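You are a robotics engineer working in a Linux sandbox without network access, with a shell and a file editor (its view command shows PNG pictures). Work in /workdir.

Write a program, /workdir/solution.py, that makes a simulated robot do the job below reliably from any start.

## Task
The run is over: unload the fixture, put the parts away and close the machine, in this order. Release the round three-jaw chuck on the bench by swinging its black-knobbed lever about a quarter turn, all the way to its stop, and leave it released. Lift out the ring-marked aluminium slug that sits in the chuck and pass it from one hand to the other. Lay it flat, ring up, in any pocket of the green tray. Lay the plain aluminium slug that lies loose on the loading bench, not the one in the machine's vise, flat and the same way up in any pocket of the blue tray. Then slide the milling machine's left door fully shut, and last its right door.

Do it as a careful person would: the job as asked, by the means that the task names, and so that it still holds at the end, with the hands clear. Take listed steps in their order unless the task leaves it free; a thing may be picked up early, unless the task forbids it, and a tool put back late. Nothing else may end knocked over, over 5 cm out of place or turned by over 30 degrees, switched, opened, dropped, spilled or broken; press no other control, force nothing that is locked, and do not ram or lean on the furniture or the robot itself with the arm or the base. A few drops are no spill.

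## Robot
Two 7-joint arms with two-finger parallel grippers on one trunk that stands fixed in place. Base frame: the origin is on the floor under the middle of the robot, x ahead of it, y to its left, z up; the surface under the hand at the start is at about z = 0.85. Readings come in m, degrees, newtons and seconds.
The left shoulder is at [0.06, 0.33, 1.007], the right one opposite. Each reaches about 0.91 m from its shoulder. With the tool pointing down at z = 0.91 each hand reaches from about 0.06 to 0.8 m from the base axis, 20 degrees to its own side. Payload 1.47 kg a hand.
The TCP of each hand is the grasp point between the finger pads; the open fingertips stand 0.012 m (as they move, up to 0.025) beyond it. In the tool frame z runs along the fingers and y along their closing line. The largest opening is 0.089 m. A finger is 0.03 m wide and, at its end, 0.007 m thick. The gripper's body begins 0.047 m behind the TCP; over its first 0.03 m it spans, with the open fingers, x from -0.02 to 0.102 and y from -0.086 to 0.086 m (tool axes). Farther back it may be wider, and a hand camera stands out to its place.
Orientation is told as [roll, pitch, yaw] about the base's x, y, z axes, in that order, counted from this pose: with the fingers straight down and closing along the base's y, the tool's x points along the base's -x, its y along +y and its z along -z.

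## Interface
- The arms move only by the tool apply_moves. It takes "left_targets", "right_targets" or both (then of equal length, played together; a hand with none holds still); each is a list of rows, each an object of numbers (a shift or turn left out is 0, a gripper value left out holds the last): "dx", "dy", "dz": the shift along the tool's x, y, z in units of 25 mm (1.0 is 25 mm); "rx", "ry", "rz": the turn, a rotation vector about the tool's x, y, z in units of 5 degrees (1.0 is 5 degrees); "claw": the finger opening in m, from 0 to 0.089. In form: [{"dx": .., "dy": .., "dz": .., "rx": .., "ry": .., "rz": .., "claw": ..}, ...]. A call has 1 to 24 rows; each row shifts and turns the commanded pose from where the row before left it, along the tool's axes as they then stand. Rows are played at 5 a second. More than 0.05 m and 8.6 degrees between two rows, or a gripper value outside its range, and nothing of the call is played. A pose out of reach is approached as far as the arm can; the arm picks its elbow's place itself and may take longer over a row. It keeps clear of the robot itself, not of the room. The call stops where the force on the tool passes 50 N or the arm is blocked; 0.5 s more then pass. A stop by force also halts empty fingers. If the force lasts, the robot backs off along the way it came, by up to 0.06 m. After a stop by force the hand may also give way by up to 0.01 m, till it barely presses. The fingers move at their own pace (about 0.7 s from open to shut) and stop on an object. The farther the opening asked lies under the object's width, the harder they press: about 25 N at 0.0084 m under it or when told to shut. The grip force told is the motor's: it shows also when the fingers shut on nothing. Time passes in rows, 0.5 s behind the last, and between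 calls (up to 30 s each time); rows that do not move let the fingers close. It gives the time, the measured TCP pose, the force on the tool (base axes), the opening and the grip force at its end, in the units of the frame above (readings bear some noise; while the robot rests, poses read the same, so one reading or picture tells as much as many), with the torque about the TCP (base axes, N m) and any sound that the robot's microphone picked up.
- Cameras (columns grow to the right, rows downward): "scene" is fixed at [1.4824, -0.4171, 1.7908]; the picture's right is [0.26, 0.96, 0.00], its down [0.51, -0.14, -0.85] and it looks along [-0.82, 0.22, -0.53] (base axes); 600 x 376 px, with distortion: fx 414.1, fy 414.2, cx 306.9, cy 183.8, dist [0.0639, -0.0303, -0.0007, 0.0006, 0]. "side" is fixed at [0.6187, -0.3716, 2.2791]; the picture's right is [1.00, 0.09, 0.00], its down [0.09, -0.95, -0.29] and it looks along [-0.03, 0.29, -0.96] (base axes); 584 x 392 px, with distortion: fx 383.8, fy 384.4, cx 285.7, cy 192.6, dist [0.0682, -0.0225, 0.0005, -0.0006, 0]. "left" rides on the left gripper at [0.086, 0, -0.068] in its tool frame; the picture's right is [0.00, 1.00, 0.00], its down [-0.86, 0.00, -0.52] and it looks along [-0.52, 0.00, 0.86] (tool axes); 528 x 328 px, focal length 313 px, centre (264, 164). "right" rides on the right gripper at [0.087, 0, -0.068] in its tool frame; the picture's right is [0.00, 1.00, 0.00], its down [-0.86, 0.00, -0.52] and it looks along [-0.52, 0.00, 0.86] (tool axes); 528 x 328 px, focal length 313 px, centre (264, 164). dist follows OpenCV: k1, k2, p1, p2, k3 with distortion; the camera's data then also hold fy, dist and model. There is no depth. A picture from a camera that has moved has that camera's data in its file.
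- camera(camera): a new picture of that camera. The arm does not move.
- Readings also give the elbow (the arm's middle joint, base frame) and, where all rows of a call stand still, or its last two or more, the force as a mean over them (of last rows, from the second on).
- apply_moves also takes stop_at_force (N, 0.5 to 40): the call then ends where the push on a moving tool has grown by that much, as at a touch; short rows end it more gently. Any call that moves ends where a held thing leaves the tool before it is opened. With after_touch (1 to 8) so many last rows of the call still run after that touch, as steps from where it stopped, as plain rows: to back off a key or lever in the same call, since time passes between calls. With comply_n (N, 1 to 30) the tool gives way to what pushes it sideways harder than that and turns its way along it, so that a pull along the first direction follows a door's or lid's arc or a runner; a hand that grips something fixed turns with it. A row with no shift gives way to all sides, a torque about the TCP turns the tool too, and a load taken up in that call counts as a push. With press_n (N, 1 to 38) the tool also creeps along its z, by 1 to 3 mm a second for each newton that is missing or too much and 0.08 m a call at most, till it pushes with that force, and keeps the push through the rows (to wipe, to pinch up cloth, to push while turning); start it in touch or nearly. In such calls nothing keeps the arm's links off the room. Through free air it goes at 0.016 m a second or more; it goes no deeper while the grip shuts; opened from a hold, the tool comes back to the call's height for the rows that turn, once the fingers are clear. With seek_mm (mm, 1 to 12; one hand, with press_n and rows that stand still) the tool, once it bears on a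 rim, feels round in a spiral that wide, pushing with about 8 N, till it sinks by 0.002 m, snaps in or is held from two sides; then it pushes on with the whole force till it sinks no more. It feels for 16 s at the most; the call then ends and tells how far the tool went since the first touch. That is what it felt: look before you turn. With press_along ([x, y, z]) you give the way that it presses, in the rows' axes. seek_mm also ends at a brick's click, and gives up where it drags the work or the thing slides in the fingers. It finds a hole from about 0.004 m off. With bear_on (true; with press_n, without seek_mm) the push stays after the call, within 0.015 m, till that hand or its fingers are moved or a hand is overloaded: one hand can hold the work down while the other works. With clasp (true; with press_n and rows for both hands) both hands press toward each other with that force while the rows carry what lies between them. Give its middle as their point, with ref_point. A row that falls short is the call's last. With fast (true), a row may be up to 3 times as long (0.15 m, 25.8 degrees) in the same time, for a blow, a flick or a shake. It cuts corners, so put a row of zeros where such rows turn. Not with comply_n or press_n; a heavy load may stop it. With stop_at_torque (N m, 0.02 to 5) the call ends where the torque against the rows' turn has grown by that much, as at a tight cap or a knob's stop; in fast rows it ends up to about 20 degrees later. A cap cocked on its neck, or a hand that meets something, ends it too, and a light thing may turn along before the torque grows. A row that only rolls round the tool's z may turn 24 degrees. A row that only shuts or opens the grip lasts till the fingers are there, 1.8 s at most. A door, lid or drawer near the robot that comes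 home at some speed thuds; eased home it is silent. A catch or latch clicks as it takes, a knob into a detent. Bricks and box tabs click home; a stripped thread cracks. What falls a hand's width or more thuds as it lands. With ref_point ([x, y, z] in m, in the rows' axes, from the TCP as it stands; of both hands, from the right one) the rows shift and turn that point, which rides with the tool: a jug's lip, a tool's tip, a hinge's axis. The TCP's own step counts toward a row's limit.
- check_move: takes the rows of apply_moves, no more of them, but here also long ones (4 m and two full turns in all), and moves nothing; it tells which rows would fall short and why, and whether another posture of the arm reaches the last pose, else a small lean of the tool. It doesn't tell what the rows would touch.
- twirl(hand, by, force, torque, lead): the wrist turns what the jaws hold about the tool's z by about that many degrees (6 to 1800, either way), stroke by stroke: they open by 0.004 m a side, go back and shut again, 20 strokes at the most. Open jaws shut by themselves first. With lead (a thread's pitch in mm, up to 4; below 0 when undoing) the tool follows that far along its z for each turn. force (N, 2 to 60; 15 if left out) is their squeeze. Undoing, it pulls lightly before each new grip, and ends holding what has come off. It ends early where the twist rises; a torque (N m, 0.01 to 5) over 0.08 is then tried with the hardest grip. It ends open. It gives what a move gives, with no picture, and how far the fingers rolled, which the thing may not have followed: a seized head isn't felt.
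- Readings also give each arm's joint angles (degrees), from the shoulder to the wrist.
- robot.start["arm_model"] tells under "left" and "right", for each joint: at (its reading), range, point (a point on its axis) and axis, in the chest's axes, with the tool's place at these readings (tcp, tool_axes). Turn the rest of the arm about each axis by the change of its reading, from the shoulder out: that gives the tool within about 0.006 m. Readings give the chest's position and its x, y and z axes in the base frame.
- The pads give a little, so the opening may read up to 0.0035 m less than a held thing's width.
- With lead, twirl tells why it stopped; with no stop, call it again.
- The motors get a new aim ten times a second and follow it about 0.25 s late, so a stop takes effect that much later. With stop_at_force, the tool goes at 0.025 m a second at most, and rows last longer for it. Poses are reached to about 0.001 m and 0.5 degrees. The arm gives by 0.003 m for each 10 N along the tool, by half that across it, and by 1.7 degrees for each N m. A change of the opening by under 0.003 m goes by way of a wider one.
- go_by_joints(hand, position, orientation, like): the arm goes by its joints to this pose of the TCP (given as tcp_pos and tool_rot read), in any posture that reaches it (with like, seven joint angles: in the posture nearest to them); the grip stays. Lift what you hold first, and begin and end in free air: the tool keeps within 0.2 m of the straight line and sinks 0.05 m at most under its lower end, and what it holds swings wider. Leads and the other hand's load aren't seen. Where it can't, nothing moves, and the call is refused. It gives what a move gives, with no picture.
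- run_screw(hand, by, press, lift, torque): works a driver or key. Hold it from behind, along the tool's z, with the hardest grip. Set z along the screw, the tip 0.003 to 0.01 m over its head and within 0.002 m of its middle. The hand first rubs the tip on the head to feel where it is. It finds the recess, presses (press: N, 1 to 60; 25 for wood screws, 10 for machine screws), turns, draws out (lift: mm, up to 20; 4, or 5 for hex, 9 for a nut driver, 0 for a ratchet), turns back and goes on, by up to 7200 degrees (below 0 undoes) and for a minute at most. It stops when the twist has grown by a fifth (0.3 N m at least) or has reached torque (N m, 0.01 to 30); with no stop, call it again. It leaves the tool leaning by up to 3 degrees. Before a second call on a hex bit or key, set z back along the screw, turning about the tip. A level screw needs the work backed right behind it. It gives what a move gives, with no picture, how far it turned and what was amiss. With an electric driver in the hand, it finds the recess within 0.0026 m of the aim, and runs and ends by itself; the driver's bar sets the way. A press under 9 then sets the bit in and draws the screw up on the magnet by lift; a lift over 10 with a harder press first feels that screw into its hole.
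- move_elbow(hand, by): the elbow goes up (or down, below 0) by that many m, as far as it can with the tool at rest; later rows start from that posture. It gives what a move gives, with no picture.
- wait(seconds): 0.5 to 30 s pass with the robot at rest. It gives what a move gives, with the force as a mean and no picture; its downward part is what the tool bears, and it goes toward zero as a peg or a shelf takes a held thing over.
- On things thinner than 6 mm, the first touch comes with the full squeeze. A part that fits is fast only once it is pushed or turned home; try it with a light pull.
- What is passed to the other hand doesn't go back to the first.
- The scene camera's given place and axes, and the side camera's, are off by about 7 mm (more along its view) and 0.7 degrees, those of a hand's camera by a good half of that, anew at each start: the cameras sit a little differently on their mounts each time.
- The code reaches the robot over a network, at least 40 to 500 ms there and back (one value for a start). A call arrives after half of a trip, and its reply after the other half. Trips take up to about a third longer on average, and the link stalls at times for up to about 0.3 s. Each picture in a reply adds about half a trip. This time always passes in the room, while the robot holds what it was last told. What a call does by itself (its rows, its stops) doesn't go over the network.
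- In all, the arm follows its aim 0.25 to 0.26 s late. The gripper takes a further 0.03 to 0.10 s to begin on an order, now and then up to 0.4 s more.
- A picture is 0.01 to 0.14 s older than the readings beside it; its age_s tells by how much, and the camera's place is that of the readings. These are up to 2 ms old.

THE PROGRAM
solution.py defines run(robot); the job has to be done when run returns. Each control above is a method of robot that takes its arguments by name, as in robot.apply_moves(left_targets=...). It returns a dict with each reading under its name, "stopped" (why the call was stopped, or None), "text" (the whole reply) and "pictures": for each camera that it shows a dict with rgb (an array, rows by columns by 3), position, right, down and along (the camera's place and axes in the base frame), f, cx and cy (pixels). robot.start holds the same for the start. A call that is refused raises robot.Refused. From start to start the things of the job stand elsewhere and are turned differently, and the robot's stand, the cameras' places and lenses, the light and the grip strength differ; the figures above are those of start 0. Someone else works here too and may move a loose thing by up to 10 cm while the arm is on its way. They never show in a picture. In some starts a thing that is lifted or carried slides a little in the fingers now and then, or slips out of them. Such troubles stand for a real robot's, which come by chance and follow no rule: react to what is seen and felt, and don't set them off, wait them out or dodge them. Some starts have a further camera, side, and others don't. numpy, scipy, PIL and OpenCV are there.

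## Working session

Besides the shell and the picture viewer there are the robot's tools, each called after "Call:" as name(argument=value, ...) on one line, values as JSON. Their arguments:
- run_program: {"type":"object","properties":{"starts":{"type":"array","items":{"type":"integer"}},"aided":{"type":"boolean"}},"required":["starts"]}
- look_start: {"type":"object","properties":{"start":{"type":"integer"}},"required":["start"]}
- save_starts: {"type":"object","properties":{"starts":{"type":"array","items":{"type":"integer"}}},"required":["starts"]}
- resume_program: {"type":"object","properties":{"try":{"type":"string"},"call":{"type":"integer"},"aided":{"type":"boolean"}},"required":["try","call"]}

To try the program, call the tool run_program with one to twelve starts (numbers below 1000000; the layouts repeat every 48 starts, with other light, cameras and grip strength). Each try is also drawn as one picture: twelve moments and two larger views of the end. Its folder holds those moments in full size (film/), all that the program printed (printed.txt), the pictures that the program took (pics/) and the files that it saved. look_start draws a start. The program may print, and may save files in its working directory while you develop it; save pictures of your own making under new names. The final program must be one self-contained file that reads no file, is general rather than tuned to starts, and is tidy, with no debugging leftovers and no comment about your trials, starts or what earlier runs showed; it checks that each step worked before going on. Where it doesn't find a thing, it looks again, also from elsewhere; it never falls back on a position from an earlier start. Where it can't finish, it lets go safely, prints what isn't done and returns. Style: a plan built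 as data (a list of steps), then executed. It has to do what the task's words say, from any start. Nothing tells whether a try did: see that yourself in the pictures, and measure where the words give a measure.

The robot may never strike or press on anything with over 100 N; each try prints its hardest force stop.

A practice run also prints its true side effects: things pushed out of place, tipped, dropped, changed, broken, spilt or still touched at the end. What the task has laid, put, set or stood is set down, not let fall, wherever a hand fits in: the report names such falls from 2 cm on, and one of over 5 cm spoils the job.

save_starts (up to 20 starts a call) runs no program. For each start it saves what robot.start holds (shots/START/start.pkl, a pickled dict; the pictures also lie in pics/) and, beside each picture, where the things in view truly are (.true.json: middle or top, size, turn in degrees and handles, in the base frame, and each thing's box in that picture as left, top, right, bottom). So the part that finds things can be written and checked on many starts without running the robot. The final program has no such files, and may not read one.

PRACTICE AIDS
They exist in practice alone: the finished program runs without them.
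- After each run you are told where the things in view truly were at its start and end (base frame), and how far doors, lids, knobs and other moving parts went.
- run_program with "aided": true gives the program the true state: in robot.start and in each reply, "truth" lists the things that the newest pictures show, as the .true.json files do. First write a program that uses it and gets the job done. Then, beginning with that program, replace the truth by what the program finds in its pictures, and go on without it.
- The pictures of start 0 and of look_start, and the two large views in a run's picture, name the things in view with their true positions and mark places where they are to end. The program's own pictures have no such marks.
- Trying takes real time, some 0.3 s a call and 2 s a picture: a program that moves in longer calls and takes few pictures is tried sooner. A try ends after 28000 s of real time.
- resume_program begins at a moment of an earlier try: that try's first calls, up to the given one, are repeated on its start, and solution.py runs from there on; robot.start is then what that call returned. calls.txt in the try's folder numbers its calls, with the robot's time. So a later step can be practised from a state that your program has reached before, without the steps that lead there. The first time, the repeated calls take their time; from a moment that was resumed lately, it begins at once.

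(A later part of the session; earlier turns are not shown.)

```bash
cd /workdir && cat src/e_arm.py dev/hook.py short.sh
```

```text
# --------------------------------------------------------------------------- arms

WIDE_OPEN = 0.088
CARRY_HEIGHT = BENCH + 0.125  # of the TCP; a held slug then clears what lies on the bench
TOOL_AT_ZERO = np.diag([-1.0, 1.0, -1.0])


class Arm:
    """One arm: its readings, its kinematics, its moves and its camera."""

    def __init__(self, robot, side, readings):
        self.robot, self.side, self.readings = robot, side, readings
        self.sign = 1 if side == "left" else -1
        self.home = np.array([0.37, 0.34 * self.sign, 1.22]), aim(0, CAMERA_TILT)
        self.squeezing = False
        self.load, self.offset, self.swivel = None, np.zeros(3), 0.0  # the held part and its pose in the hand
        self.mount, self.cast = np.zeros(4), colour_cast(robot.start["pictures"][side])
        model = robot.start["arm_model"][side]
        chest, origin = np.array(robot.start["chest axes"]).T, np.array(robot.start["chest position"])
        self.model_joints, self.limits = np.array(model["at"]), np.array(model["range"], float)
        self.joint_points = np.array(model["point"]) @ chest.T + origin
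        self.joint_axes = np.array(model["axis"]) @ chest.T
        self.model_tcp = chest @ model["tcp"] + origin
        self.model_tool = chest @ np.array(model["tool_axes"]).T
        self.shoulder = self.joint_points[0]

    # ----- readings

    def read(self, name):
        return np.array(self.readings[f"{self.side}_{name}"], float)

    @property
    def tcp(self):
        return self.read("tcp_pos")

    @property
    def tool(self):
        return Rotation.from_euler("xyz", self.read("tool_rot"), degrees=True).as_matrix() @ TOOL_AT_ZERO

    @property
    def opening(self):
        return float(self.read("gripper_width"))

    @property
    def holding(self):
        return self.load is not None and self.pinches(SLUG_RADIUS)

    @property
    def parked(self):
        return np.linalg.norm(self.tcp - self.home[0]) < 0.01

    def pinches(self, radius):
        return abs(self.opening - 2 * radius) < 0.005

    # ----- kinematics

    def outward(self, place):
        """The azimuth from the shoulder to a place."""
        return azimuth(place - self.shoulder)

    def forward(self, joints):
        """TCP, tool axes, and each joint's point and axis at these joint angles."""
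        turns = Rotation.from_rotvec(self.joint_axes * np.radians(joints - self.model_joints)[:, None]).as_matrix()
        spin, shift, points, axes = np.eye(3), np.zeros(3), [], []
        for matrix, point, axis in zip(turns, self.joint_points, self.joint_axes):
            points.append(spin @ point + shift)
            axes.append(spin @ axis)
            shift, spin = shift + spin @ (point - matrix @ point), spin @ matrix
        return spin @ self.model_tcp + shift, spin @ self.model_tool, np.array(points), np.array(axes)

    def posture(self, tcp, tool):
        """Joint angles that reach a pose with the elbow up and a little bent and the forearm
        rolled by less than a quarter turn, or None."""
        low, high = self.limits[:, 0] + 5, self.limits[:, 1] - 5
        low[3], low[4], high[4] = 32, -95, 95
        for wrist in (60, -40):
            joints = np.array([-self.sign * self.outward(tcp), 20, 0, 90, 0, wrist, 0])
            for _ in range(30):
                place, axes, points, directions = self.forward(joints)
                error = np.r_[tcp - place, 0.3 * Rotation.from_matrix(tool @ axes.T).as_rotvec()]
                if np.linalg.norm(error) < 0.0005:
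                    return joints
                jacobian = np.vstack([np.cross(directions, place - points).T, 0.3 * directions.T])
                jacobian[:, 2] = 0
                change = jacobian.T @ np.linalg.solve(jacobian @ jacobian.T + 2e-4 * np.eye(6), error)
                joints = np.clip(joints + np.degrees(change) * min(1, 0.4 / np.abs(change).max()), low, high)
        return None

    def reaches(self, tcp, tool):
        """Whether the arm reaches a pose near the bench, and the same at carrying height."""
        return all(self.posture(place, tool) is not None
                   for place in (at_height(tcp, max(tcp[2], CARRY_HEIGHT)), tcp))

    def bearing(self, middle, frame):
        """The pose that has the held slug at a place, upright in a frame whose x is the camera's side."""
        tool = frame @ aim(0, -self.swivel)
        return middle - tool @ self.offset, tool

    # ----- moves

    def command(self, control, **arguments):
        """Call a control of the robot and keep track of the load; tell why it was stopped, if it was."""
        try:
            self.readings.update(getattr(self.robot, control)(**arguments))
        except self.robot.Refused as reason:
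            raise Mishap(f"a move of the {self.side} hand was refused ({reason})") from reason
        if self.holding:
            self.load.place = self.tcp + self.tool @ self.offset
        elif self.load:
            lost, self.load = self.load, None
            lost.place = (lost.place + self.tcp) / 2
            raise Mishap(f"the {lost.name} left the {self.side} hand")
        return self.readings["stopped"]

    def move(self, *poses, step=0.03, **options):
        """Straight lines through poses (TCP, tool axes); tell whether they were stopped."""
        rows, (tcp, tool) = [], (self.tcp, self.tool)
        for goal, goal_tool in poses:
            spin = Rotation.from_matrix(tool.T @ goal_tool).as_rotvec()
            count = int(np.ceil(max(np.linalg.norm(goal - tcp) / step, np.degrees(np.linalg.norm(spin)) / 8, 1)))
            for index in range(count):
                axes = tool @ Rotation.from_rotvec(spin * index / count).as_matrix()
                numbers = np.r_[axes.T @ (goal - tcp) / 0.025, np.degrees(spin) / 5] / count
                rows.append(dict(zip(("dx", "dy", "dz", "rx", "ry", "rz"), numbers.tolist())))
            tcp, tool = goal, goal_tool
        return any(self.command("apply_moves", **{f"{self.side}_targets": rows[first:first + 24]}, **options)
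                   for first in range(0, len(rows), 24))

    def go(self, tcp, tool, **options):
        """A straight move that has to arrive."""
        if self.move((tcp, tool), **options):
            raise Mishap(f"the {self.side} hand was stopped on its way")
        if np.linalg.norm(self.tcp - tcp) > 0.012:
            raise Mishap(f"the {self.side} hand fell short")

    def lower(self, z):
        """Slowly down towards this height until something is touched; tell whether it was."""
        return self.move((at_height(self.tcp, z), self.tool), step=0.0035, stop_at_force=4)

    def rise(self):
        if self.tcp[2] < CARRY_HEIGHT - 0.005:
            self.move((at_height(self.tcp, CARRY_HEIGHT), self.tool), step=0.02)

    def travel(self, tcp, tool, splits=3):
        """Through free air by the joints, in hops that stay close to the straight line."""
        goal, start, here = self.posture(tcp, tool), self.read("joint angles"), self.tcp
        if goal is None:
            raise Mishap(f"the {self.side} hand cannot reach {np.round(tcp, 2)}")
        shares = np.linspace(0, 1, 9)[:, None]
        path = np.array([self.forward(joints)[0] for joints in start + shares * (goal - start)])
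        bulge = np.linalg.norm(path - (here + shares * (tcp - here)), axis=1).max()
        if splits and (bulge > (0.025 if self.load else 0.06) or path[:, 2].min() < min(here[2], tcp[2]) - 0.012):
            half = Rotation.from_rotvec(Rotation.from_matrix(self.tool.T @ tool).as_rotvec() / 2).as_matrix()
            if self.posture((here + tcp) / 2, self.tool @ half) is not None:
                self.travel((here + tcp) / 2, self.tool @ half, splits - 1)
                return self.travel(tcp, tool, splits - 1)
        angles = Rotation.from_matrix(tool @ TOOL_AT_ZERO).as_euler("xyz", degrees=True)
        if self.command("go_by_joints", hand=self.side, position=tcp.tolist(), orientation=angles.tolist(),
                        like=goal.tolist()):
            raise Mishap(f"the {self.side} hand was stopped on its way")

    def withdraw(self):
        """Let go and back out the way the fingers point."""
        self.release()
        if self.move((self.tcp - 0.06 * self.tool[:, 2], self.tool), stop_at_force=12):
            raise Mishap(f"the {self.side} hand was stopped while backing out")
        self.rise()

    def park(self):
        if not self.parked:
            self.travel(*self.home)

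    # ----- fingers

    def claw(self, opening):
        self.squeezing = opening == 0
        if abs(self.opening - opening) > 0.002:
            self.command("apply_moves", **{f"{self.side}_targets": [{"claw": min(opening, WIDE_OPEN)}]})

    def grip(self, name, radius):
        """Shut the fingers on a round thing."""
        self.claw(0)
        if not self.pinches(radius):
            raise Mishap(f"the {self.side} hand did not get hold of the {name}")

    def release(self):
        self.load = None
        if self.squeezing:
            self.claw(self.opening + 0.014)

    # ----- camera

    def picture(self):
        """A new picture with the latest pose, as View takes them."""
        return self.robot.camera(camera=self.side)["pictures"][self.side], self.tcp, self.tool, self.opening

    def view(self, shot):
        return View(*shot, self.mount, self.cast)

    def look(self):
        return self.view(self.picture())

    def look_down(self, place):
        """Take a picture from straight above a place, or as near to that as is in easy reach."""
        towards = self.outward(place)
        spot = self.shoulder + np.clip(apart(place, self.shoulder), 0.25, 0.72) * heading(towards)
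        tool = aim(towards, CAMERA_TILT)
        self.travel(at_height(spot, BENCH + 0.32) - tool @ CAMERA_PLACE, tool)
        self.claw(WIDE_OPEN)
        return self.look()

    def look_at_load(self):
        """Measure how the slug lies in the fingers; give the view with the slug left out."""
        view = self.look()
        offset, swivel, clarity = fit_held_slug(view, self.offset, self.swivel)
        note("held", self.tcp + self.tool @ offset, "offset", offset, swivel, clarity)
        if clarity < SLUG_SEEN:
            raise Mishap(f"the {self.load.name} cannot be made out in the {self.side} hand")
        self.offset, self.swivel, self.load.place = offset, swivel, self.tcp + self.tool @ offset
        view.hide(slug_outline(self.load.place, self.tool @ turn(Y, swivel) @ Z))
        return view


# ===== development hook (not part of the final program) =====
import sys as _sys, pickle as _pickle, traceback as _tb, time as _time
_LOG = open('log.txt', 'w'); _DATA = []; _KNOWN = {}; _STATE = {}
np.set_printoptions(precision=4, suppress=True, linewidth=250)
def _fmt(a):
    if isinstance(a, (float, np.floating)): return '%.3f' % a
    if isinstance(a, dict): return _fmt(list(a.values()))
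    if isinstance(a, (tuple, list)): return '(' + ' '.join(_fmt(b) for b in a) + ')'
    return str(a)[:110]
def note(*a): print('*', *[_fmt(b) for b in a], file=_LOG, flush=True)
def _truth(r):
    t = r.get('truth') or []
    t = t['things'] if isinstance(t, dict) else t
    for x in t:
        o = _KNOWN.get(x['name'])
        if o and 'top' in x and np.linalg.norm(np.subtract(x['top'], o['top'])) > 0.003:
            print('MOVED', x['name'], o['top'], o['yaw'], x['top'], x['yaw'], file=_LOG)
        _KNOWN[x['name']] = x
    return t
def _who(): return '<'.join(f.name for f in _tb.extract_stack()[::-1] if f.name not in ('_who', '_command', '_picture', 'command', 'look', 'move', 'persist', '<lambda>', 'run', '_run')).split('<<')[0].split('<_run')[0][:32]
_c0 = Arm.command
def _command(self, control, **k):
    try: return _c0(self, control, **k)
    finally:
        r = self.readings; _STATE['n'] = _STATE.get('n', 0) + 1
        print(_STATE['n'], _who(), self.side[0], 't', r['time_s'], self.tcp, 'F', r[self.side + '_wrist_force'], 'w', self.opening, 'q', [int(v) for v in self.read('joint angles')], (r['stopped'] or '')[:120], r.get('sound', ''), file=_LOG, flush=True)
Arm.command = _command
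def _picture(self):
    r = self.robot.camera(camera=self.side); t = _truth(r); _STATE['n'] = _STATE.get('n', 0) + 1
    shot = (dict(r['pictures'][self.side]), self.tcp, self.tool, self.opening)
    _DATA.append(dict(tag=_who(), hand=self.side, shot=shot, truth=t, known=dict(_KNOWN), holding=self.holding))
    print(_STATE['n'], 'pic', len(_DATA) - 1, *['%s %s tilt %s' % (x['name'][:5], x['centre'], x['tilt']) for x in t if 'slug' in x['name']], file=_LOG, flush=True)
    return shot
Arm.picture = _picture
_j0 = Job.__init__
def _jinit(self, robot):
    _j0(self, robot); _STATE['job'] = self; t = _truth(robot.start)
Job.__init__ = _jinit
_p0 = print
def print(*a, **k):
    _p0(*a, **k)
    if 'file' not in k: _p0('PRINT', *a, file=_LOG, flush=True)
_run = run
def run(robot):
    t0 = _time.process_time()
    try: _run(robot)
    finally:
        note('cpu', _time.process_time() - t0)
        j = _STATE['job']
        for d in _DATA:
            p = d['shot'][0]; p['rgb'] = cv2.imencode('.png', np.ascontiguousarray(p['rgb']))[1]
        _pickle.dump(dict(data=_DATA, mount={h: a.mount for h, a in j.arms.items()}, cast={h: a.cast for h, a in j.arms.items()}), open('data.pkl', 'wb'))
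#!/bin/sh
# notes, truth lines and stops only
grep -E '^\*|PRINT|MOVED| pic |stopped' $1/log.txt | sed -e 's/0\.    *\]/0]/g; s/\[0\. 0\. 1\.\]//; s/the force on the tool changed.*/TOUCH/; s/ q \[[^]]*\]//' | cut -c1-${2:-170}
```

```bash
cd /workdir && cat src/f_job.py
```

```text
# --------------------------------------------------------------------------- the job

ATTEMPTS = 8
TILTS = (-35, 68)  # between these the hand's body stays off the bench
# The slug's middle in the tool frame, for each way of gripping it.
SHALLOW_GRIP = np.array([0, 0, 0.021])    # leaves the fingertips above a tray's rim
DEEP_GRIP = np.array([-0.006, 0, 0.012])  # keeps the fingers off the chuck's jaws
SIDE_GRIP = np.array([-0.001, 0, 0.012])
# Points of the open hand in the tool frame: fingertips, knuckles, body and camera.
HAND = np.array([(0, side * y, z) for side in (-1, 1) for y, z in ((0.048, 0.012), (0.068, -0.022), (0.07, -0.05))]
                + [(0, 0, -0.06), (0, 0, -0.13), CAMERA_PLACE])
WORK_SPOTS = around(np.array([0.52, 0, 0]), (0.2, 0.32, 0), (0.01, 0.01, 1))  # in front of both arms
LOOKOUTS = grid((0.38, 0.62), (-0.15, 0.15, 0.42), [0.0])  # for the left arm


class Part:
    """A slug of the job, with the place where it is believed to be."""

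    def __init__(self, name, ringed):
        self.name, self.ringed, self.place = name, ringed, None


def cheapest(options, feasible, what):
    """Of options that each begin with their cost, the rest of the cheapest feasible one."""
    for _, *option in sorted(options, key=lambda option: option[0])[:400]:
        if feasible(*option):
            return option
    raise Setback(f"there is no {what} within reach")


class Job:
    def __init__(self, robot):
        self.readings = dict(robot.start)
        self.arms = {side: Arm(robot, side, self.readings) for side in ("left", "right")}
        self.parts = {"ring-marked": Part("ring-marked slug", True), "plain": Part("plain slug", False)}
        self.room = Room()
        self.chuck, self.clamped, self.seam = None, None, None
        self.trays, self.handles = {}, {}
        self.snags = []  # slug places and azimuths at which the fingers met something

    # ----- looking

    def survey(self):
        """Learn how the cameras sit, and get a first idea of where things are."""
        views = []
        shots = {arm: [arm.picture()] for arm in self.arms.values()}
        for arm in self.arms.values():
            arm.park()
            shots[arm].append(arm.picture())
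            arm.mount = fit_mount([arm.view(shot) for shot in shots[arm]])
            views += [arm.view(shot) for shot in shots[arm]]
        for view in views:
            self.room.update(view)
        self.chuck = find_chuck(views)
        self.trays = {colour: find_tray(views, colour) for colour in TRAY_HUES}
        plain = find_slug(views, Map(), lambda places: apart(places, self.chuck.middle) > 0.1)
        self.parts["plain"].place = plain.middle
        note("survey", self.chuck, self.trays, plain)

    def look_down(self, arm, place):
        view = arm.look_down(place)
        self.room.update(view)
        return view

    def search(self, arm, name, near, find, least):
        """Find a thing from straight above. Where it is not seen, look from elsewhere."""
        for place in [near, *sorted(LOOKOUTS * (1, arm.sign, 1), key=lambda lookout: apart(lookout, near))]:
            view = self.look_down(arm, place)
            found = find(view)
            note("search", name, found)
            if found.clarity > least and apart(found.middle, place) > 0.06:
                view = self.look_down(arm, found.middle)
                found = find(view)
                note("search again", name, found)
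            if found.clarity > least:
                return found, view
        raise Setback(f"the {name} is nowhere to be seen")

    def shows_ring(self, arm, slug, view):
        """Whether a slug's face bears the ring; against glare, a second look is taken from above."""
        note("ring", ring_clarity(view, slug))
        return ring_clarity(view, slug) > RING_SEEN or ring_clarity(arm.look_down(slug.middle), slug) > RING_SEEN

    # ----- chuck

    def release_chuck(self, side):
        """Swing the lever by its knob, loosely held, until its stop is felt."""
        arm = self.arms[side]
        self.chuck, view = self.search(arm, "chuck", self.chuck.middle, lambda view: find_chuck([view]), CHUCK_SEEN)
        pivot = self.parts["ring-marked"].place = self.chuck.middle

        def locate_knob(view):
            place, contrast = find_knob(view, self.chuck)
            note("knob", place, contrast)
            if contrast < KNOB_SEEN:
                place, contrast = find_knob(arm.look_down((place + pivot) / 2), self.chuck)
            if contrast < KNOB_SEEN:
                raise Mishap("the lever's knob is not to be seen")
            return place

        knob = locate_knob(view)
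        midway = arm.outward(pivot) + 45
        lead = midway + wrap(azimuth(knob - pivot) - midway, 180)
        arm.travel(at_height(knob, CARRY_HEIGHT), aim(lead))
        knob = locate_knob(arm.look())
        start, radius = azimuth(knob - pivot), apart(knob, pivot)
        self.clamped = start if self.clamped is None else self.clamped

        def arc(*angles):
            return [(at_height(pivot + radius * heading(start - angle), KNOB_MIDDLE + 0.012), aim(lead - angle))
                    for angle in angles]

        arm.go(at_height(knob, CARRY_HEIGHT), aim(lead))
        arm.claw(0.05)
        arm.go(*arc(0)[0], stop_at_force=8)
        arm.claw(2 * KNOB_RADIUS + 0.005)
        stopped = (arm.move(*arc(*range(5, 81, 5)), stop_at_force=20)
                   or arm.move(*arc(*np.arange(81, 115, 1.5)), stop_at_force=12))
        felt = azimuth(arm.tcp - pivot)
        arm.claw(0.05)
        arm.withdraw()
        seen = azimuth(locate_knob(arm.look()) - pivot)
        note("swing", wrap(self.clamped - felt), wrap(self.clamped - seen), stopped)
        if not stopped or wrap(self.clamped - seen) < 75 or abs(wrap(seen - felt)) > 6:
            raise Mishap("the lever is not at its stop")

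    # ----- taking and laying slugs

    def crowding(self, tcps, tool):
        """How far the low parts of an open hand would stand over things on the bench."""
        points = tcps[..., None, :] + HAND @ tool.T
        return (self.room.lack(points, 0.02) * np.clip((BENCH + 0.08 - points[..., 2]) / 0.06, 0, 1)).max(-1)

    def locate(self, arm, part):
        """Find a slug from above and then from close by. Its axis points out of the face that belongs up."""
        other, = (each.place for each in self.parts.values() if each is not part)

        def wanted(places):
            return apart(places, other) > min(0.13, apart(part.place, other) / 2)

        slug, above = self.search(arm, part.name, part.place,
                                  lambda view: find_slug([view], Map(view.origin[:2], (0.24, 0.24)), wanted), SLUG_SEEN)
        part.place = slug.middle
        above.erase(slug_outline(slug.middle, slug.axis, 0.004))
        self.room.update(above)
        tools = [aim(arm.outward(slug.middle), tilt) for tilt in (0, -15, 15, 30, 45)]
        hovers = [(rank, slug.middle + 0.11 * tool[:, 2] / tool[2, 2], tool) for rank, tool in enumerate(tools)]
        arm.travel(*cheapest(hovers, arm.reaches, f"place above the {part.name}"))
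        close = arm.look()
        slug = find_slug([close], Map(slug.middle[:2], (0.06, 0.06)), lambda places: apart(places, part.place) < 0.025)
        note("located", part.name, slug)
        if slug.clarity < SLUG_SEEN:
            raise Mishap(f"the {part.name} is no longer where it was seen")
        part.place = slug.middle
        if part.ringed and not self.shows_ring(arm, slug, close):
            return slug._replace(axis=-slug.axis)
        return slug

    def choose_grip(self, arm, slug):
        """A hand pose across a slug's diameter: as square to it as can be, clear of other things."""
        seated = np.linalg.norm(slug.middle - self.chuck.middle) < 0.008
        outward, options = arm.outward(slug.middle), []
        for aside, tilt in grid(np.arange(-90, 91, 5), np.arange(TILTS[0], TILTS[1] - 5, 5)):
            towards = outward + aside
            tool = aim(towards, tilt)
            down = -slug.axis @ tool
            if abs(down[1]) > 0.1 or seated and abs(wrap(towards - self.chuck.jaw, 120)) > 2.5:
                continue
            swivel = np.degrees(np.arctan2(down[0], down[2]))
            tcp = slug.middle - tool @ (DEEP_GRIP if seated or abs(swivel) > 10 else SHALLOW_GRIP)
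            lowest = tcp[2] + fingertip(2 * SLUG_RADIUS) * tool[2, 2] - 0.015 * abs(tool[2, 0])
            tcp += max(BENCH + 0.006 - lowest, 0) * Z
            snagged = sum(apart(place, slug.middle) < 0.015 and abs(wrap(towards - failed, 180)) < 35
                          for place, failed in self.snags)
            cost = abs(swivel) / 5 + abs(aside) / 90 + self.crowding(tcp, tool) / 0.005 + 4 * snagged
            options.append((cost, tcp, tool, towards, swivel))
        return cheapest(options, lambda tcp, tool, *_: arm.reaches(tcp, tool), "way to grip the slug")

    def take(self, arm, part):
        """Pick a slug up so that it hangs level and the right way up under an upright hand."""
        slug = self.locate(arm, part)
        tcp, tool, towards, swivel = self.choose_grip(arm, slug)
        note("grip", tcp, towards - arm.outward(tcp), swivel, self.crowding(tcp, tool))
        arm.travel(at_height(tcp, max(CARRY_HEIGHT, tcp[2] + 0.06)), tool)
        if arm.move((tcp, tool), stop_at_force=6):
            self.snags.append((slug.middle, towards))
            raise Mishap(f"the fingers met something on their way to the {part.name}")
        arm.grip(part.name, SLUG_RADIUS)
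        arm.load, arm.offset, arm.swivel = part, (slug.middle - tcp) @ tool * (1, 0, 1), swivel
        arm.go(tcp + 0.02 * Z, tool, stop_at_force=15)
        arm.rise()
        arm.look_at_load()
        if abs(arm.swivel) > 12:
            raise Mishap(f"the {part.name} has to be set down and gripped anew")

    def set_down(self, arm):
        """Lay the held slug on bare bench close by, as nearly the right way up as the hand can bring it."""
        quarter = 90 * np.sign(arm.swivel) if abs(arm.swivel) > 110 else 0
        tilt = np.clip(quarter - arm.swivel, *TILTS)
        here, facing = arm.load.place, azimuth(arm.tool[:, 1]) + 90
        spots, options = WORK_SPOTS + (BENCH + SLUG_RADIUS) * Z, []
        for extra, tool in ((0, aim(facing, tilt)), (0.05, aim(arm.outward(here), tilt))):
            tcps = spots - tool @ arm.offset
            costs = extra + apart(spots, here) + 20 * (self.room.lack(spots, 0.055) + self.crowding(tcps, tool))
            options += zip(costs, spots, tcps, itertools.repeat(tool))
        _, tcp, tool = cheapest(options, lambda spot, tcp, tool: arm.reaches(spot, aim(arm.outward(spot)))
                                and arm.reaches(tcp, tool), "bare spot for the slug")
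        note("set down", tcp, tilt)
        if apart(tcp, arm.tcp) < 0.03 and np.allclose(tool, arm.tool, atol=0.2):
            arm.go(at_height(tcp, arm.tcp[2]), tool)
        else:
            arm.rise()
            arm.travel(at_height(tcp, CARRY_HEIGHT), tool)
        if not arm.lower(BENCH):
            raise Mishap("no bench was felt under the slug")
        arm.withdraw()

    def clear_hands(self):
        """Back the hands out, set down what they hold, and park them."""
        for arm in sorted(self.arms.values(), key=lambda arm: arm.holding):
            if arm.holding:
                self.set_down(arm)
            elif not arm.parked:
                arm.withdraw()
        for arm in self.arms.values():
            arm.park()

    def meeting_place(self, giver, taker, near):
        """A bare spot that both hands reach, the frame in which the slug is offered there,
        and the axes of the hand that takes it from the side."""
        spots, options = WORK_SPOTS + (BENCH + 0.07) * Z, []
        for yaw in (-25, -15, -5, 5):
            frame = turn(Z, yaw * giver.sign) @ turn(X, -30 * giver.sign)
            taking = frame @ aim(98 * giver.sign, 100)
            lack = np.max([self.room.lack(spots - behind * taking[:, 2], need)
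                           for behind, need in ((0, 0.09), (0.075, 0.08), (0.14, 0.06))], axis=0)
            options += [(cost, spot, frame, taking) for cost, spot in zip(lack + 0.05 * apart(spots, near), spots)
                        if apart(spot, taker.shoulder) < 0.69]

        def feasible(spot, frame, taking):
            return (taker.reaches(spot + 0.015 * X, aim(taker.outward(spot)))
                    and giver.posture(spot + 0.015 * X, frame @ aim(0)) is not None
                    and taker.reaches(spot - 0.12 * taking[:, 2], taking))

        return cheapest(options, feasible, "place to pass the slug")

    def pass_slug(self, name, giving, taking):
        """Lift a slug with one hand and give it to the other, low over bare bench."""
        part, giver, taker = self.parts[name], self.arms[giving], self.arms[taking]
        between = np.array([0.62, 0.05 * taker.sign, 0])
        self.look_down(giver, between)
        self.take(giver, part)
        spot, frame, tool = self.meeting_place(giver, taker, between)
        note("spot", spot, azimuth(frame[:, 0]), self.room.lack(spot, 0.1))
        level = turn(Z, azimuth(frame[:, 0]))
        before = [(gap, *giver.bearing(spot + gap * heading(105 * giver.sign) + 0.04 * Z, level))
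                  for gap in np.arange(0.06, 0.3, 0.01)]
        giver.travel(*cheapest(before, giver.reaches, "way to the other hand"))
        taker.travel(spot - 0.12 * tool[:, 2] + 0.03 * Z, tool)
        taker.claw(0.08)
        giver.go(*giver.bearing(spot, frame), step=0.02)
        giver.look_at_load()
        tcp = part.place - tool @ SIDE_GRIP
        taker.go(tcp - 0.06 * tool[:, 2], tool)
        taker.go(tcp, tool, stop_at_force=5)
        taker.grip(part.name, SLUG_RADIUS)
        taker.load, taker.offset, taker.swivel = part, SIDE_GRIP, -100.0
        giver.release()
        if not taker.holding:
            raise Mishap(f"the {taker.side} hand did not keep the {part.name}")

    def stow(self, name, side, colour):
        """Lay a slug into the nearest pocket of a tray, and see that it lies there."""
        part, arm = self.parts[name], self.arms[side]
        tray, above = self.search(arm, f"{colour} tray", self.trays[colour].middle,
                                  lambda view: find_tray([view], colour), TRAY_SEEN)
        self.trays[colour] = tray
        self.take(arm, part)
        index, floor = cheapest([(apart(floor, part.place), index, floor) for index, floor in enumerate(pockets(tray))],
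                                lambda _, floor: arm.reaches(floor + 0.03 * Z, aim(arm.outward(floor))), "pocket")
        frame = turn(Z, arm.outward(floor))
        tcp, tool = arm.bearing(floor - 0.03 * frame[:, 0], frame)
        arm.travel(at_height(tcp, CARRY_HEIGHT), tool)
        tray = fit_tray([above, arm.look_at_load()], colour, tray.middle, tray.yaw)
        note("tray", tray)
        if tray.clarity < TRAY_SEEN:
            raise Mishap(f"the {colour} tray is no longer where it was seen")
        seat = pockets(tray)[index] + SLUG_HEIGHT / 2 * Z
        arm.go(*arm.bearing(seat + 0.03 * Z, frame), step=0.02)
        arm.look_at_load()
        arm.go(*arm.bearing(seat + 0.02 * Z, frame), stop_at_force=6)
        touched = arm.lower(arm.tcp[2] - 0.035)
        arm.look_at_load()
        note("depth", part.place - seat)
        if not touched or part.place[2] - seat[2] > 0.008:
            raise Mishap(f"the {part.name} does not sink into the pocket")
        arm.withdraw()
        view = arm.look()
        slug = find_slug([view], Map(seat[:2], (0.06, 0.06)), lambda places: apart(places, seat) < 0.025)
        tray = fit_tray([above, view], colour, tray.middle, tray.yaw)
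        note("stowed", slug, slug.middle - seat, tray)
        if (slug.clarity < SLUG_SEEN or slug.axis[2] < 1 or abs(slug.middle[2] - seat[2]) > 0.006
                or apart(slug.middle, seat) > 0.01 or part.ringed and not self.shows_ring(arm, slug, view)):
            raise Mishap(f"the {part.name} does not lie as it should")

    # ----- doors

    def locate_handle(self, arm):
        """Look for a door's handle from place after place, until two sightings agree."""
        sightings = []
        for x, y in ((0.58, 0.38), (0.53, 0.33), (0.55, 0.44), (0.58, 0.22), (0.53, 0.12)):
            views = []
            for aside in (-1, 0, 1) if arm.tcp[1] * arm.sign < y else (1, 0, -1):
                arm.travel(np.array([x, (y + 0.18 * aside) * arm.sign, 1.2]), aim(-20 * aside * arm.sign, 100))
                views.append(arm.look())
            place, clarity = find_handle(views, (0.88, y * arm.sign), (0.12, 0.2))
            note("handle", place, clarity)
            if clarity > HANDLE_SEEN:
                for earlier in sightings:
                    if apart(earlier, place) < 0.015:
                        return (earlier + place) / 2
                sightings.append(place)
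        raise Setback(f"the handle of the {arm.side} door is nowhere to be seen")

    def find_doors(self):
        """Find both handles; the doors meet midway between them."""
        for side, arm in self.arms.items():
            self.handles[side] = self.locate_handle(arm)
            arm.park()
        self.seam = np.mean([handle[1] for handle in self.handles.values()])

    def shut_door(self, side):
        """Slide a door by its handle, loosely held, until its stop is felt where the doors meet."""
        arm = self.arms[side]
        handle = self.handles.pop(side) if side in self.handles else self.locate_handle(arm)
        inward = -arm.sign * Y
        shut = np.array([handle[0], self.seam, handle[2]]) - SHUT_HANDLE_GAP / 2 * inward

        def pose(place, back=0.0):
            tool = aim(arm.outward(place), 80)
            return place - (0.007 + back) * tool[:, 2], tool

        arm.travel(*pose(handle, 0.14))
        arm.claw(0.065)
        arm.go(*pose(handle, 0.05))
        arm.go(*pose(handle), stop_at_force=8)
        arm.grip("door handle", HANDLE_RADIUS)
        arm.claw(2 * HANDLE_RADIUS + 0.006)
        way = np.linspace(handle, shut - 0.012 * inward, 9)[1:]
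        stopped = (arm.move(*map(pose, way), step=0.025, stop_at_force=30)
                   or arm.move(pose(shut + 0.04 * inward), step=0.003, stop_at_force=12))
        arm.grip("door handle", HANDLE_RADIUS)
        reached = arm.tcp + 0.007 * arm.tool[:, 2]
        note("door", side, reached - shut, stopped, arm.read("wrist_force"))
        arm.withdraw()
        arm.go(*pose(reached, 0.2))
        if not stopped or (shut - reached) @ inward > 0.012:
            raise Mishap(f"the {side} door is not fully shut")


PLAN = [
    ("look the bench over", Job.survey, ()),
    ("release the chuck", Job.release_chuck, ("left",)),
    ("pass the ring-marked slug from hand to hand", Job.pass_slug, ("ring-marked", "left", "right")),
    ("lay the ring-marked slug in the green tray", Job.stow, ("ring-marked", "right", "green")),
    ("lay the plain slug in the blue tray", Job.stow, ("plain", "left", "blue")),
    ("find the door handles", Job.find_doors, ()),
    ("shut the left door", Job.shut_door, ("left",)),
    ("shut the right door", Job.shut_door, ("right",)),
]


def persist(action, recover=lambda: None):
    """Do an action; after a mishap, recover and do it again."""
    for _ in range(ATTEMPTS):
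        try:
            return action()
        except Mishap as mishap:
            trouble = str(mishap)
        print(f"Trying again: {trouble}.")
        recover()
    raise Setback(trouble)


def run(robot):
    job = Job(robot)
    to_do = list(PLAN)

    def clear_hands():
        persist(job.clear_hands)

    try:
        for _, step, arguments in PLAN:
            persist(lambda: step(job, *arguments), clear_hands)
            to_do.pop(0)
            clear_hands()
        print("The job is done.")
    except Setback as reason:
        print(f"Stopped: {reason}. Not done: {'; '.join(name for name, _, _ in to_do) or 'clear the hands'}.")
        try:
            clear_hands()
        except Setback as reason:
            print(f"The hands are not clear: {reason}.")
```

```bash
cd /workdir && ls runs | tail -8; ./short.sh runs/013_start8 150 | grep -v ' pic ' | head -90
```

```text
012_start5
012_start6
012_start7
012_start8
012_start9
013_start3
013_start7
013_start8
* survey ([0.6381 0.3563 0.918 ] -1.700 0.585) (([ 0.3426 -0.2961  0] 44.880 1.000) ([ 0.3748  0.1345 -0] -1.250 0.000)) ([0.314  0.3273 0.864 ]  1.58
* search chuck ([0.6404 0.3605 0.918 ] -0.068 0.787)
* knob [0.5329 0.2968 0.903 ] 0.998
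* knob [0.5321 0.2959 0.903 ] 0.971
16 <genexpr><release_chuck l t 44.3 [0.5795 0.4718 0.9145] F [-4.0, -2.2, 1.8] w 0.0275 stopped in row 12 (left hand): TOUCH
* knob [0.5776 0.4685 0.903 ] 0.998
* swing 92.130 90.643 True
* search ring-marked slug ([0.6393 0.3614 0.9195]  1.194)
* located ring-marked slug ([0.6406 0.3599 0.9195]  1.217)
* ring 0.937
* grip [0.6466 0.3597 0.9315] -4.949 0.000 0.001
* held [0.6399 0.3601 0.9568] offset [-0.007   0.      0.0173] 0.000 1.519
* spot [ 0.68 -0.07  0.92] 5.000 0.014
PRINT Trying again: the ring-marked slug left the left hand.
* search ring-marked slug ([0.6515 0.1702 0.8654]  1.615)
* search again ring-marked slug ([0.6507 0.1678 0.8672]  1.544)
* located ring-marked slug ([0.6502 0.1679 0.8644]  1.506)
* ring 0.894
* grip [0.6502 0.1679 0.8854] 0.000 0.000 0.000
54 <genexpr><go<take<pass_slug l t 120.3 [0.6505 0.168  0.9043] F [0.0, 0.6, 0.4] w 0.0 stopped in row 1 (left hand): the held thing left the tool; th
PRINT Trying again: the ring-marked slug left the left hand.
* search ring-marked slug ([0.6533 0.1779 0.8729] [-0.0378 -0.3274  0.9441] 1.603)
* located ring-marked slug ([0.6522 0.1739 0.8645]  1.518)
* ring 0.922
* grip [0.6522 0.1739 0.8855] 0.000 0.000 0.000
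* held [0.6523 0.1744 0.9539] offset [-0.0003  0.      0.0214] 0.000 1.519
* spot [ 0.35 -0.03  0.92] -25.000 0.030
* held [ 0.3488 -0.0303  0.92  ] offset [-0.0001  0.      0.0211] 0.000 1.446
* set down [ 0.3467 -0.0402  0.8844] 68.000
86 <genexpr><lower<set_down<clear_h r t 187.1 [ 0.3475 -0.039   0.8823] F [0.9, -0.8, -0.1] w 0.0576 stopped in row 15 (right hand): TOUCH
* search green tray ([ 0.3415 -0.2957  0] 45.250 1.000)
* search ring-marked slug ([ 0.3536 -0.0247  0.8779] [-0.2272 -0.1704  0.9588] 0.919)
* located ring-marked slug ([ 0.3521 -0.0276  0.8655]  1.366)
* ring 0.915
* grip [ 0.3521 -0.0276  0.8865] 0.000 0.000 0.000
* held [ 0.3514 -0.0264  0.9533] offset [0.0005 0.     0.0218] 0.000 1.227
* held [ 0.3381 -0.2286  0.9532] offset [0.0002 0.     0.0221] 0.000 0.998
* tray ([ 0.3413 -0.2959  0] 45.130 0.983)
* held [ 0.3675 -0.2152  0.9004] offset [0.0005 0.     0.0219] 0.480 1.060
111 <genexpr><lower<stow r t 233.3 [ 0.367  -0.2181  0.8912] F [-0.8, -0.1, -2.1] w 0.0582 stopped in row 8 (right hand): TOUCH
* held [ 0.3675 -0.2179  0.8694] offset [0.0006 0.     0.0218] 0.480 1.021
* depth [ 0.0005 -0.0008 -0.0006]
* stowed ([ 0.3678 -0.2176  0.8706]  1.732) [ 0.0008 -0.0005  0.0006] ([ 0.3411 -0.2962  0] 45.130 0.865)
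* ring 0.919
* search blue tray ([ 0.374   0.1344 -0] -1.370 1.000)
* search plain slug ([0.311  0.3307 0.8732] [ 0.13   -0.257   0.9576] 1.341)
* located plain slug ([0.3135 0.327  0.865 ]  1.595)
* grip [0.3135 0.327  0.886 ] 0.000 0.000 0.000
129 <genexpr><go<take<stow l t 269.7 [0.3139 0.3264 0.9054] F [-0.4, 0.8, -0.3] w 0.0 stopped in row 1 (left hand): the held thing left the tool; the 
PRINT Trying again: the plain slug left the left hand.
* search blue tray ([ 0.374   0.1344 -0] -1.370 1.000)
* search plain slug ([0.3108 0.3305 0.8755] [ 0.1654 -0.2621  0.9508] 1.358)
* located plain slug ([0.3129 0.3266 0.8647]  1.614)
* grip [0.3129 0.3266 0.8857] 0.000 0.000 0.000
* held [0.3141 0.3253 0.9522] offset [0.0009 0.     0.022 ] 0.000 1.310
* held [0.2752 0.1896 0.9525] offset [0.0006 0.     0.0221] 0.000 1.157
* tray ([ 0.3736  0.1342 -0] -1.370 1.000)
* held [0.3007 0.1737 0.9006] offset [0.0001 0.     0.0225] 0.000 1.313
152 <genexpr><lower<stow l t 310.3 [0.3    0.173  0.8914] F [0.4, -0.7, -2.5] w 0.0578 stopped in row 9 (left hand): TOUCH
* held [0.3004 0.1726 0.8692] offset [0.0005 0.     0.0222] 0.000 1.216
* depth [-0.0001 -0.0007 -0.0008]
* stowed ([0.3016 0.1723 0.8699]  1.700) [ 0.001  -0.001  -0.0001] ([ 0.3738  0.1344 -0] -1.370 0.786)
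* handle [0.8719 0.3608 1.11  ] 0.475
* handle [0.8738 0.362  1.11  ] 0.514
* handle [ 0.8738 -0.4045  1.11  ] 0.991
* handle [ 0.8763 -0.4013  1.11  ] 0.989
272 <genexpr><shut_door l t 544.9 [0.8691 0.0115 1.1125] F [-0.1, 1.9, -0.6] w 0.0345 stopped in row 13 (left hand): TOUCH
* door left [0.0039 0.0021 0.0012] True [ 2.   4.8 -0.5]
288 <genexpr><shut_door r t 595.0 [ 0.8724 -0.0506  1.1122] F [-0.7, -1.4, 1.0] w 0.0345 stopped in row 14 (right hand): TOUCH
* door right [ 0.0049 -0.0002  0.001 ] True [ 1.7 -4.9 -0.1]
PRINT The job is done.
* cpu 37.150
```

```bash
cd /workdir && grep -n -B14 -A22 'cannot be made out' runs/013_start3/log.txt | sed -e 's/ q \[[^]]*\]//' | cut -c1-190 | head -60; cat dev/lib.py; cat dev/t7.py
```

```text
78-63 pic 13 ring- [0.684, -0.07, 0.865] tilt 0 round [0.485, 0.417, 0.865] tilt 0
79-* search ring-marked slug ([ 0.6821 -0.0685  0.8715] [ 0.1931 -0.1936  0.9619] 1.777)
80-64 travel<locate<take<stow r t 129.9 [ 0.6827 -0.0687  0.9816] F [0.2, 0.8, -1.4] w 0.0879  
81-65 pic 14 ring- [0.684, -0.07, 0.865] tilt 0 round [0.485, 0.417, 0.865] tilt 0
82-* located ring-marked slug ([ 0.6838 -0.0709  0.8649] [0. 0. 1.] 1.715)
83-* ring 0.955
84-* grip [ 0.6838 -0.0709  0.8859] 0.000 0.000 0.000
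85-66 travel<take<stow r t 132.2 [ 0.6834 -0.0712  0.9755] F [0.4, -0.5, -0.1] w 0.0879  
86-67 <genexpr><take<stow r t 136.6 [ 0.6851 -0.0706  0.8848] F [-0.4, 0.2, 0.2] w 0.0879  
87-68 claw<grip<take<stow r t 138.5 [ 0.685  -0.0705  0.8851] F [0.3, -0.2, -0.2] w 0.0584  
88-69 <genexpr><go<take<stow r t 140.1 [ 0.683  -0.0712  0.9071] F [-0.1, -0.8, -2.5] w 0.0584  
89-70 <genexpr><rise<take<stow r t 141.7 [ 0.6834 -0.0717  0.9734] F [-0.3, 0.4, -1.0] w 0.0584  
90-71 pic 15 ring- [0.675, -0.076, 0.871] tilt 4 round [0.485, 0.417, 0.865] tilt 0
91-* held [ 0.6773 -0.0742  0.945 ] offset [-0.0065  0.      0.0284] 20.000 0.484
92:PRINT Trying again: the ring-marked slug cannot be made out in the right hand.
93-* set down [ 0.68 -0.07  0.9 ] 0.000
94-72 <genexpr><go<set_down<clear_hand r t 143.4 [ 0.6835 -0.0718  0.9734] F [-0.1, 0.3, 0.4] w 0.0 stopped in row 1 (right hand): the held thing left the tool; the commanded pose is now the
95-PRINT Trying again: the ring-marked slug left the right hand.
96-73 claw<release<withdraw<clear_hand r t 144.6 [ 0.6835 -0.0717  0.9736] F [0.4, 0.2, -0.3] w 0.0139  
97-74 <genexpr><withdraw<clear_hands<c r t 147.1 [ 0.6828 -0.0723  1.0141] F [-0.3, 0.3, 0.3] w 0.0139  
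98-75 travel<travel<park<clear_hands<c r t 149.8 [ 0.5259 -0.2065  1.1166] F [0.0, 1.0, -0.4] w 0.0139  
99-76 travel<travel<park<clear_hands<c r t 151.7 [ 0.3698 -0.3399  1.2199] F [-0.8, 0.0, 0.5] w 0.0139  
100-77 travel<look_down<look_down<searc r t 153.3 [ 0.2921 -0.3454  1.0669] F [0.2, 0.2, -0.8] w 0.0139  
101-78 claw<look_down<look_down<search< r t 154.9 [ 0.2922 -0.3453  1.0673] F [-0.4, -0.7, 0.0] w 0.0883  
102-79 pic 16 ring- [0.674, -0.077, 0.865] tilt 0 round [0.485, 0.417, 0.865] tilt 0
103-* search green tray ([ 0.3314 -0.3474  0.    ] 131.500 1.000)
104-80 travel<travel<look_down<look_dow r t 158.8 [ 0.4692 -0.2167  1.067 ] F [0.3, 0.6, -0.1] w 0.0883  
105-81 travel<travel<look_down<look_dow r t 160.6 [ 0.6469 -0.0875  1.0667] F [0.7, -0.7, -0.5] w 0.0883  
106-82 pic 17 ring- [0.674, -0.077, 0.865] tilt 0 round [0.485, 0.417, 0.865] tilt 0
107-* search ring-marked slug ([ 0.6732 -0.0746  0.8712] [ 0.0374 -0.2614  0.9645] 1.799)
108-83 travel<locate<take<stow r t 164.5 [ 0.6733 -0.0748  0.9809] F [-0.1, 0.6, -0.2] w 0.0883  
109-84 pic 18 ring- [0.674, -0.077, 0.865] tilt 0 round [0.485, 0.417, 0.865] tilt 0
110-* located ring-marked slug ([ 0.6734 -0.0771  0.8647] [0. 0. 1.] 1.694)
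111-* ring 0.921
112-* grip [ 0.6734 -0.0771  0.8857] 0.000 0.000 0.000
113-85 travel<take<stow r t 166.5 [ 0.6738 -0.0774  0.9755] F [0.5, 0.0, 0.3] w 0.0883  
114-86 <genexpr><take<stow r t 170.9 [ 0.673  -0.0773  0.8851] F [0.6, -0.2, -0.4] w 0.0883  
import sys,glob,pickle,json,numpy as np,cv2
sys.path.insert(0,'/workdir')
from tools import load,montage
from dev.base import rpy2R
np.set_printoptions(precision=2,suppress=True,linewidth=200)
exec(''.join(open(f).read() for f in sorted(glob.glob('/workdir/src/*.py'))))
MOUNT0=np.zeros(4)
def start_view(s,h,mount=MOUNT0,d=None):
    d=d or load(s)[0]
    return View(d['pictures'][h],np.array(d[h+'_tcp_pos']),rpy2R(d[h+'_tool_rot']),d[h+'_gripper_width'],mount,colour_cast(d['pictures'][h]))
def draw(v,pts=(),scale=1,crop=None,gamma=0.7):
    im=(255*np.clip(v.rgb/255,0,1)**gamma).astype(np.uint8)[:,:,::-1].copy()
    im=cv2.resize(im,None,fx=scale,fy=scale,interpolation=cv2.INTER_CUBIC)
    for i,P in enumerate(pts):
        for u in v.project(np.asarray(P,float).reshape(-1,3))*scale:
            if abs(u).max()<1e4: cv2.circle(im,(int(u[0]),int(u[1])),1,[(0,0,255),(0,255,0),(255,0,255),(0,255,255)][i%4],-1 if scale>1 else 0)
    if crop: im=im[crop[1]*scale:crop[3]*scale,crop[0]*scale:crop[2]*scale]
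    return im
def run_data(folder):
    D=pickle.load(open(folder+'/data.pkl','rb'))
    for d in D['data']:
        d['shot'][0]['rgb']=cv2.imdecode(d['shot'][0]['rgb'],1); d['mount']=D['mount'][d['hand']]; d['cast']=D['cast'][d['hand']]
    return D['data']
def V(d): return View(*d['shot'],d['mount'],d['cast'])
RING='ring-marked aluminium slug'; PLAIN='round aluminium slug'
def note(*a): pass
from dev.lib import *
def crop(v,s,scale=2,h=95):
    u=v.project(s.middle).astype(int); 
    im=draw(v,[slug_outline(s.middle,s.axis,0)],scale); im=cv2.copyMakeBorder(im,*[h*scale]*4,0)
    u=np.clip(u,0,[528,328])
    return im[u[1]*scale:(u[1]+2*h)*scale,u[0]*scale:(u[0]+2*h)*scale]
if __name__=='__main__':
  ims=[]
  for f,i,false in (('3',24,1),('4',26,1),('6',19,1),('8',13,1),('3',20,0),('4',26,0),('6',27,0),('8',14,0)):
    d=run_data('runs/012_start'+f)[i]; v=V(d); T=[d['known'][n] for n in (RING,PLAIN)]
    under=v.origin+v.axes[:,2]*(0.88-v.origin[2])/v.axes[2,2]; area=Map(under[:2],(0.25,0.25))
    s=find_slug([v],area,(lambda p:(apart(p,np.array(T[0]['centre']))>0.04)&(apart(p,np.array(T[1]['centre']))>0.04)) if false else lambda p:np.ones(p.shape[:2]))
    print(s); ims.append(crop(v,s))
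  cv2.imwrite('v/a.png',np.vstack([np.hstack(ims[:4]),np.hstack(ims[4:])]))
```

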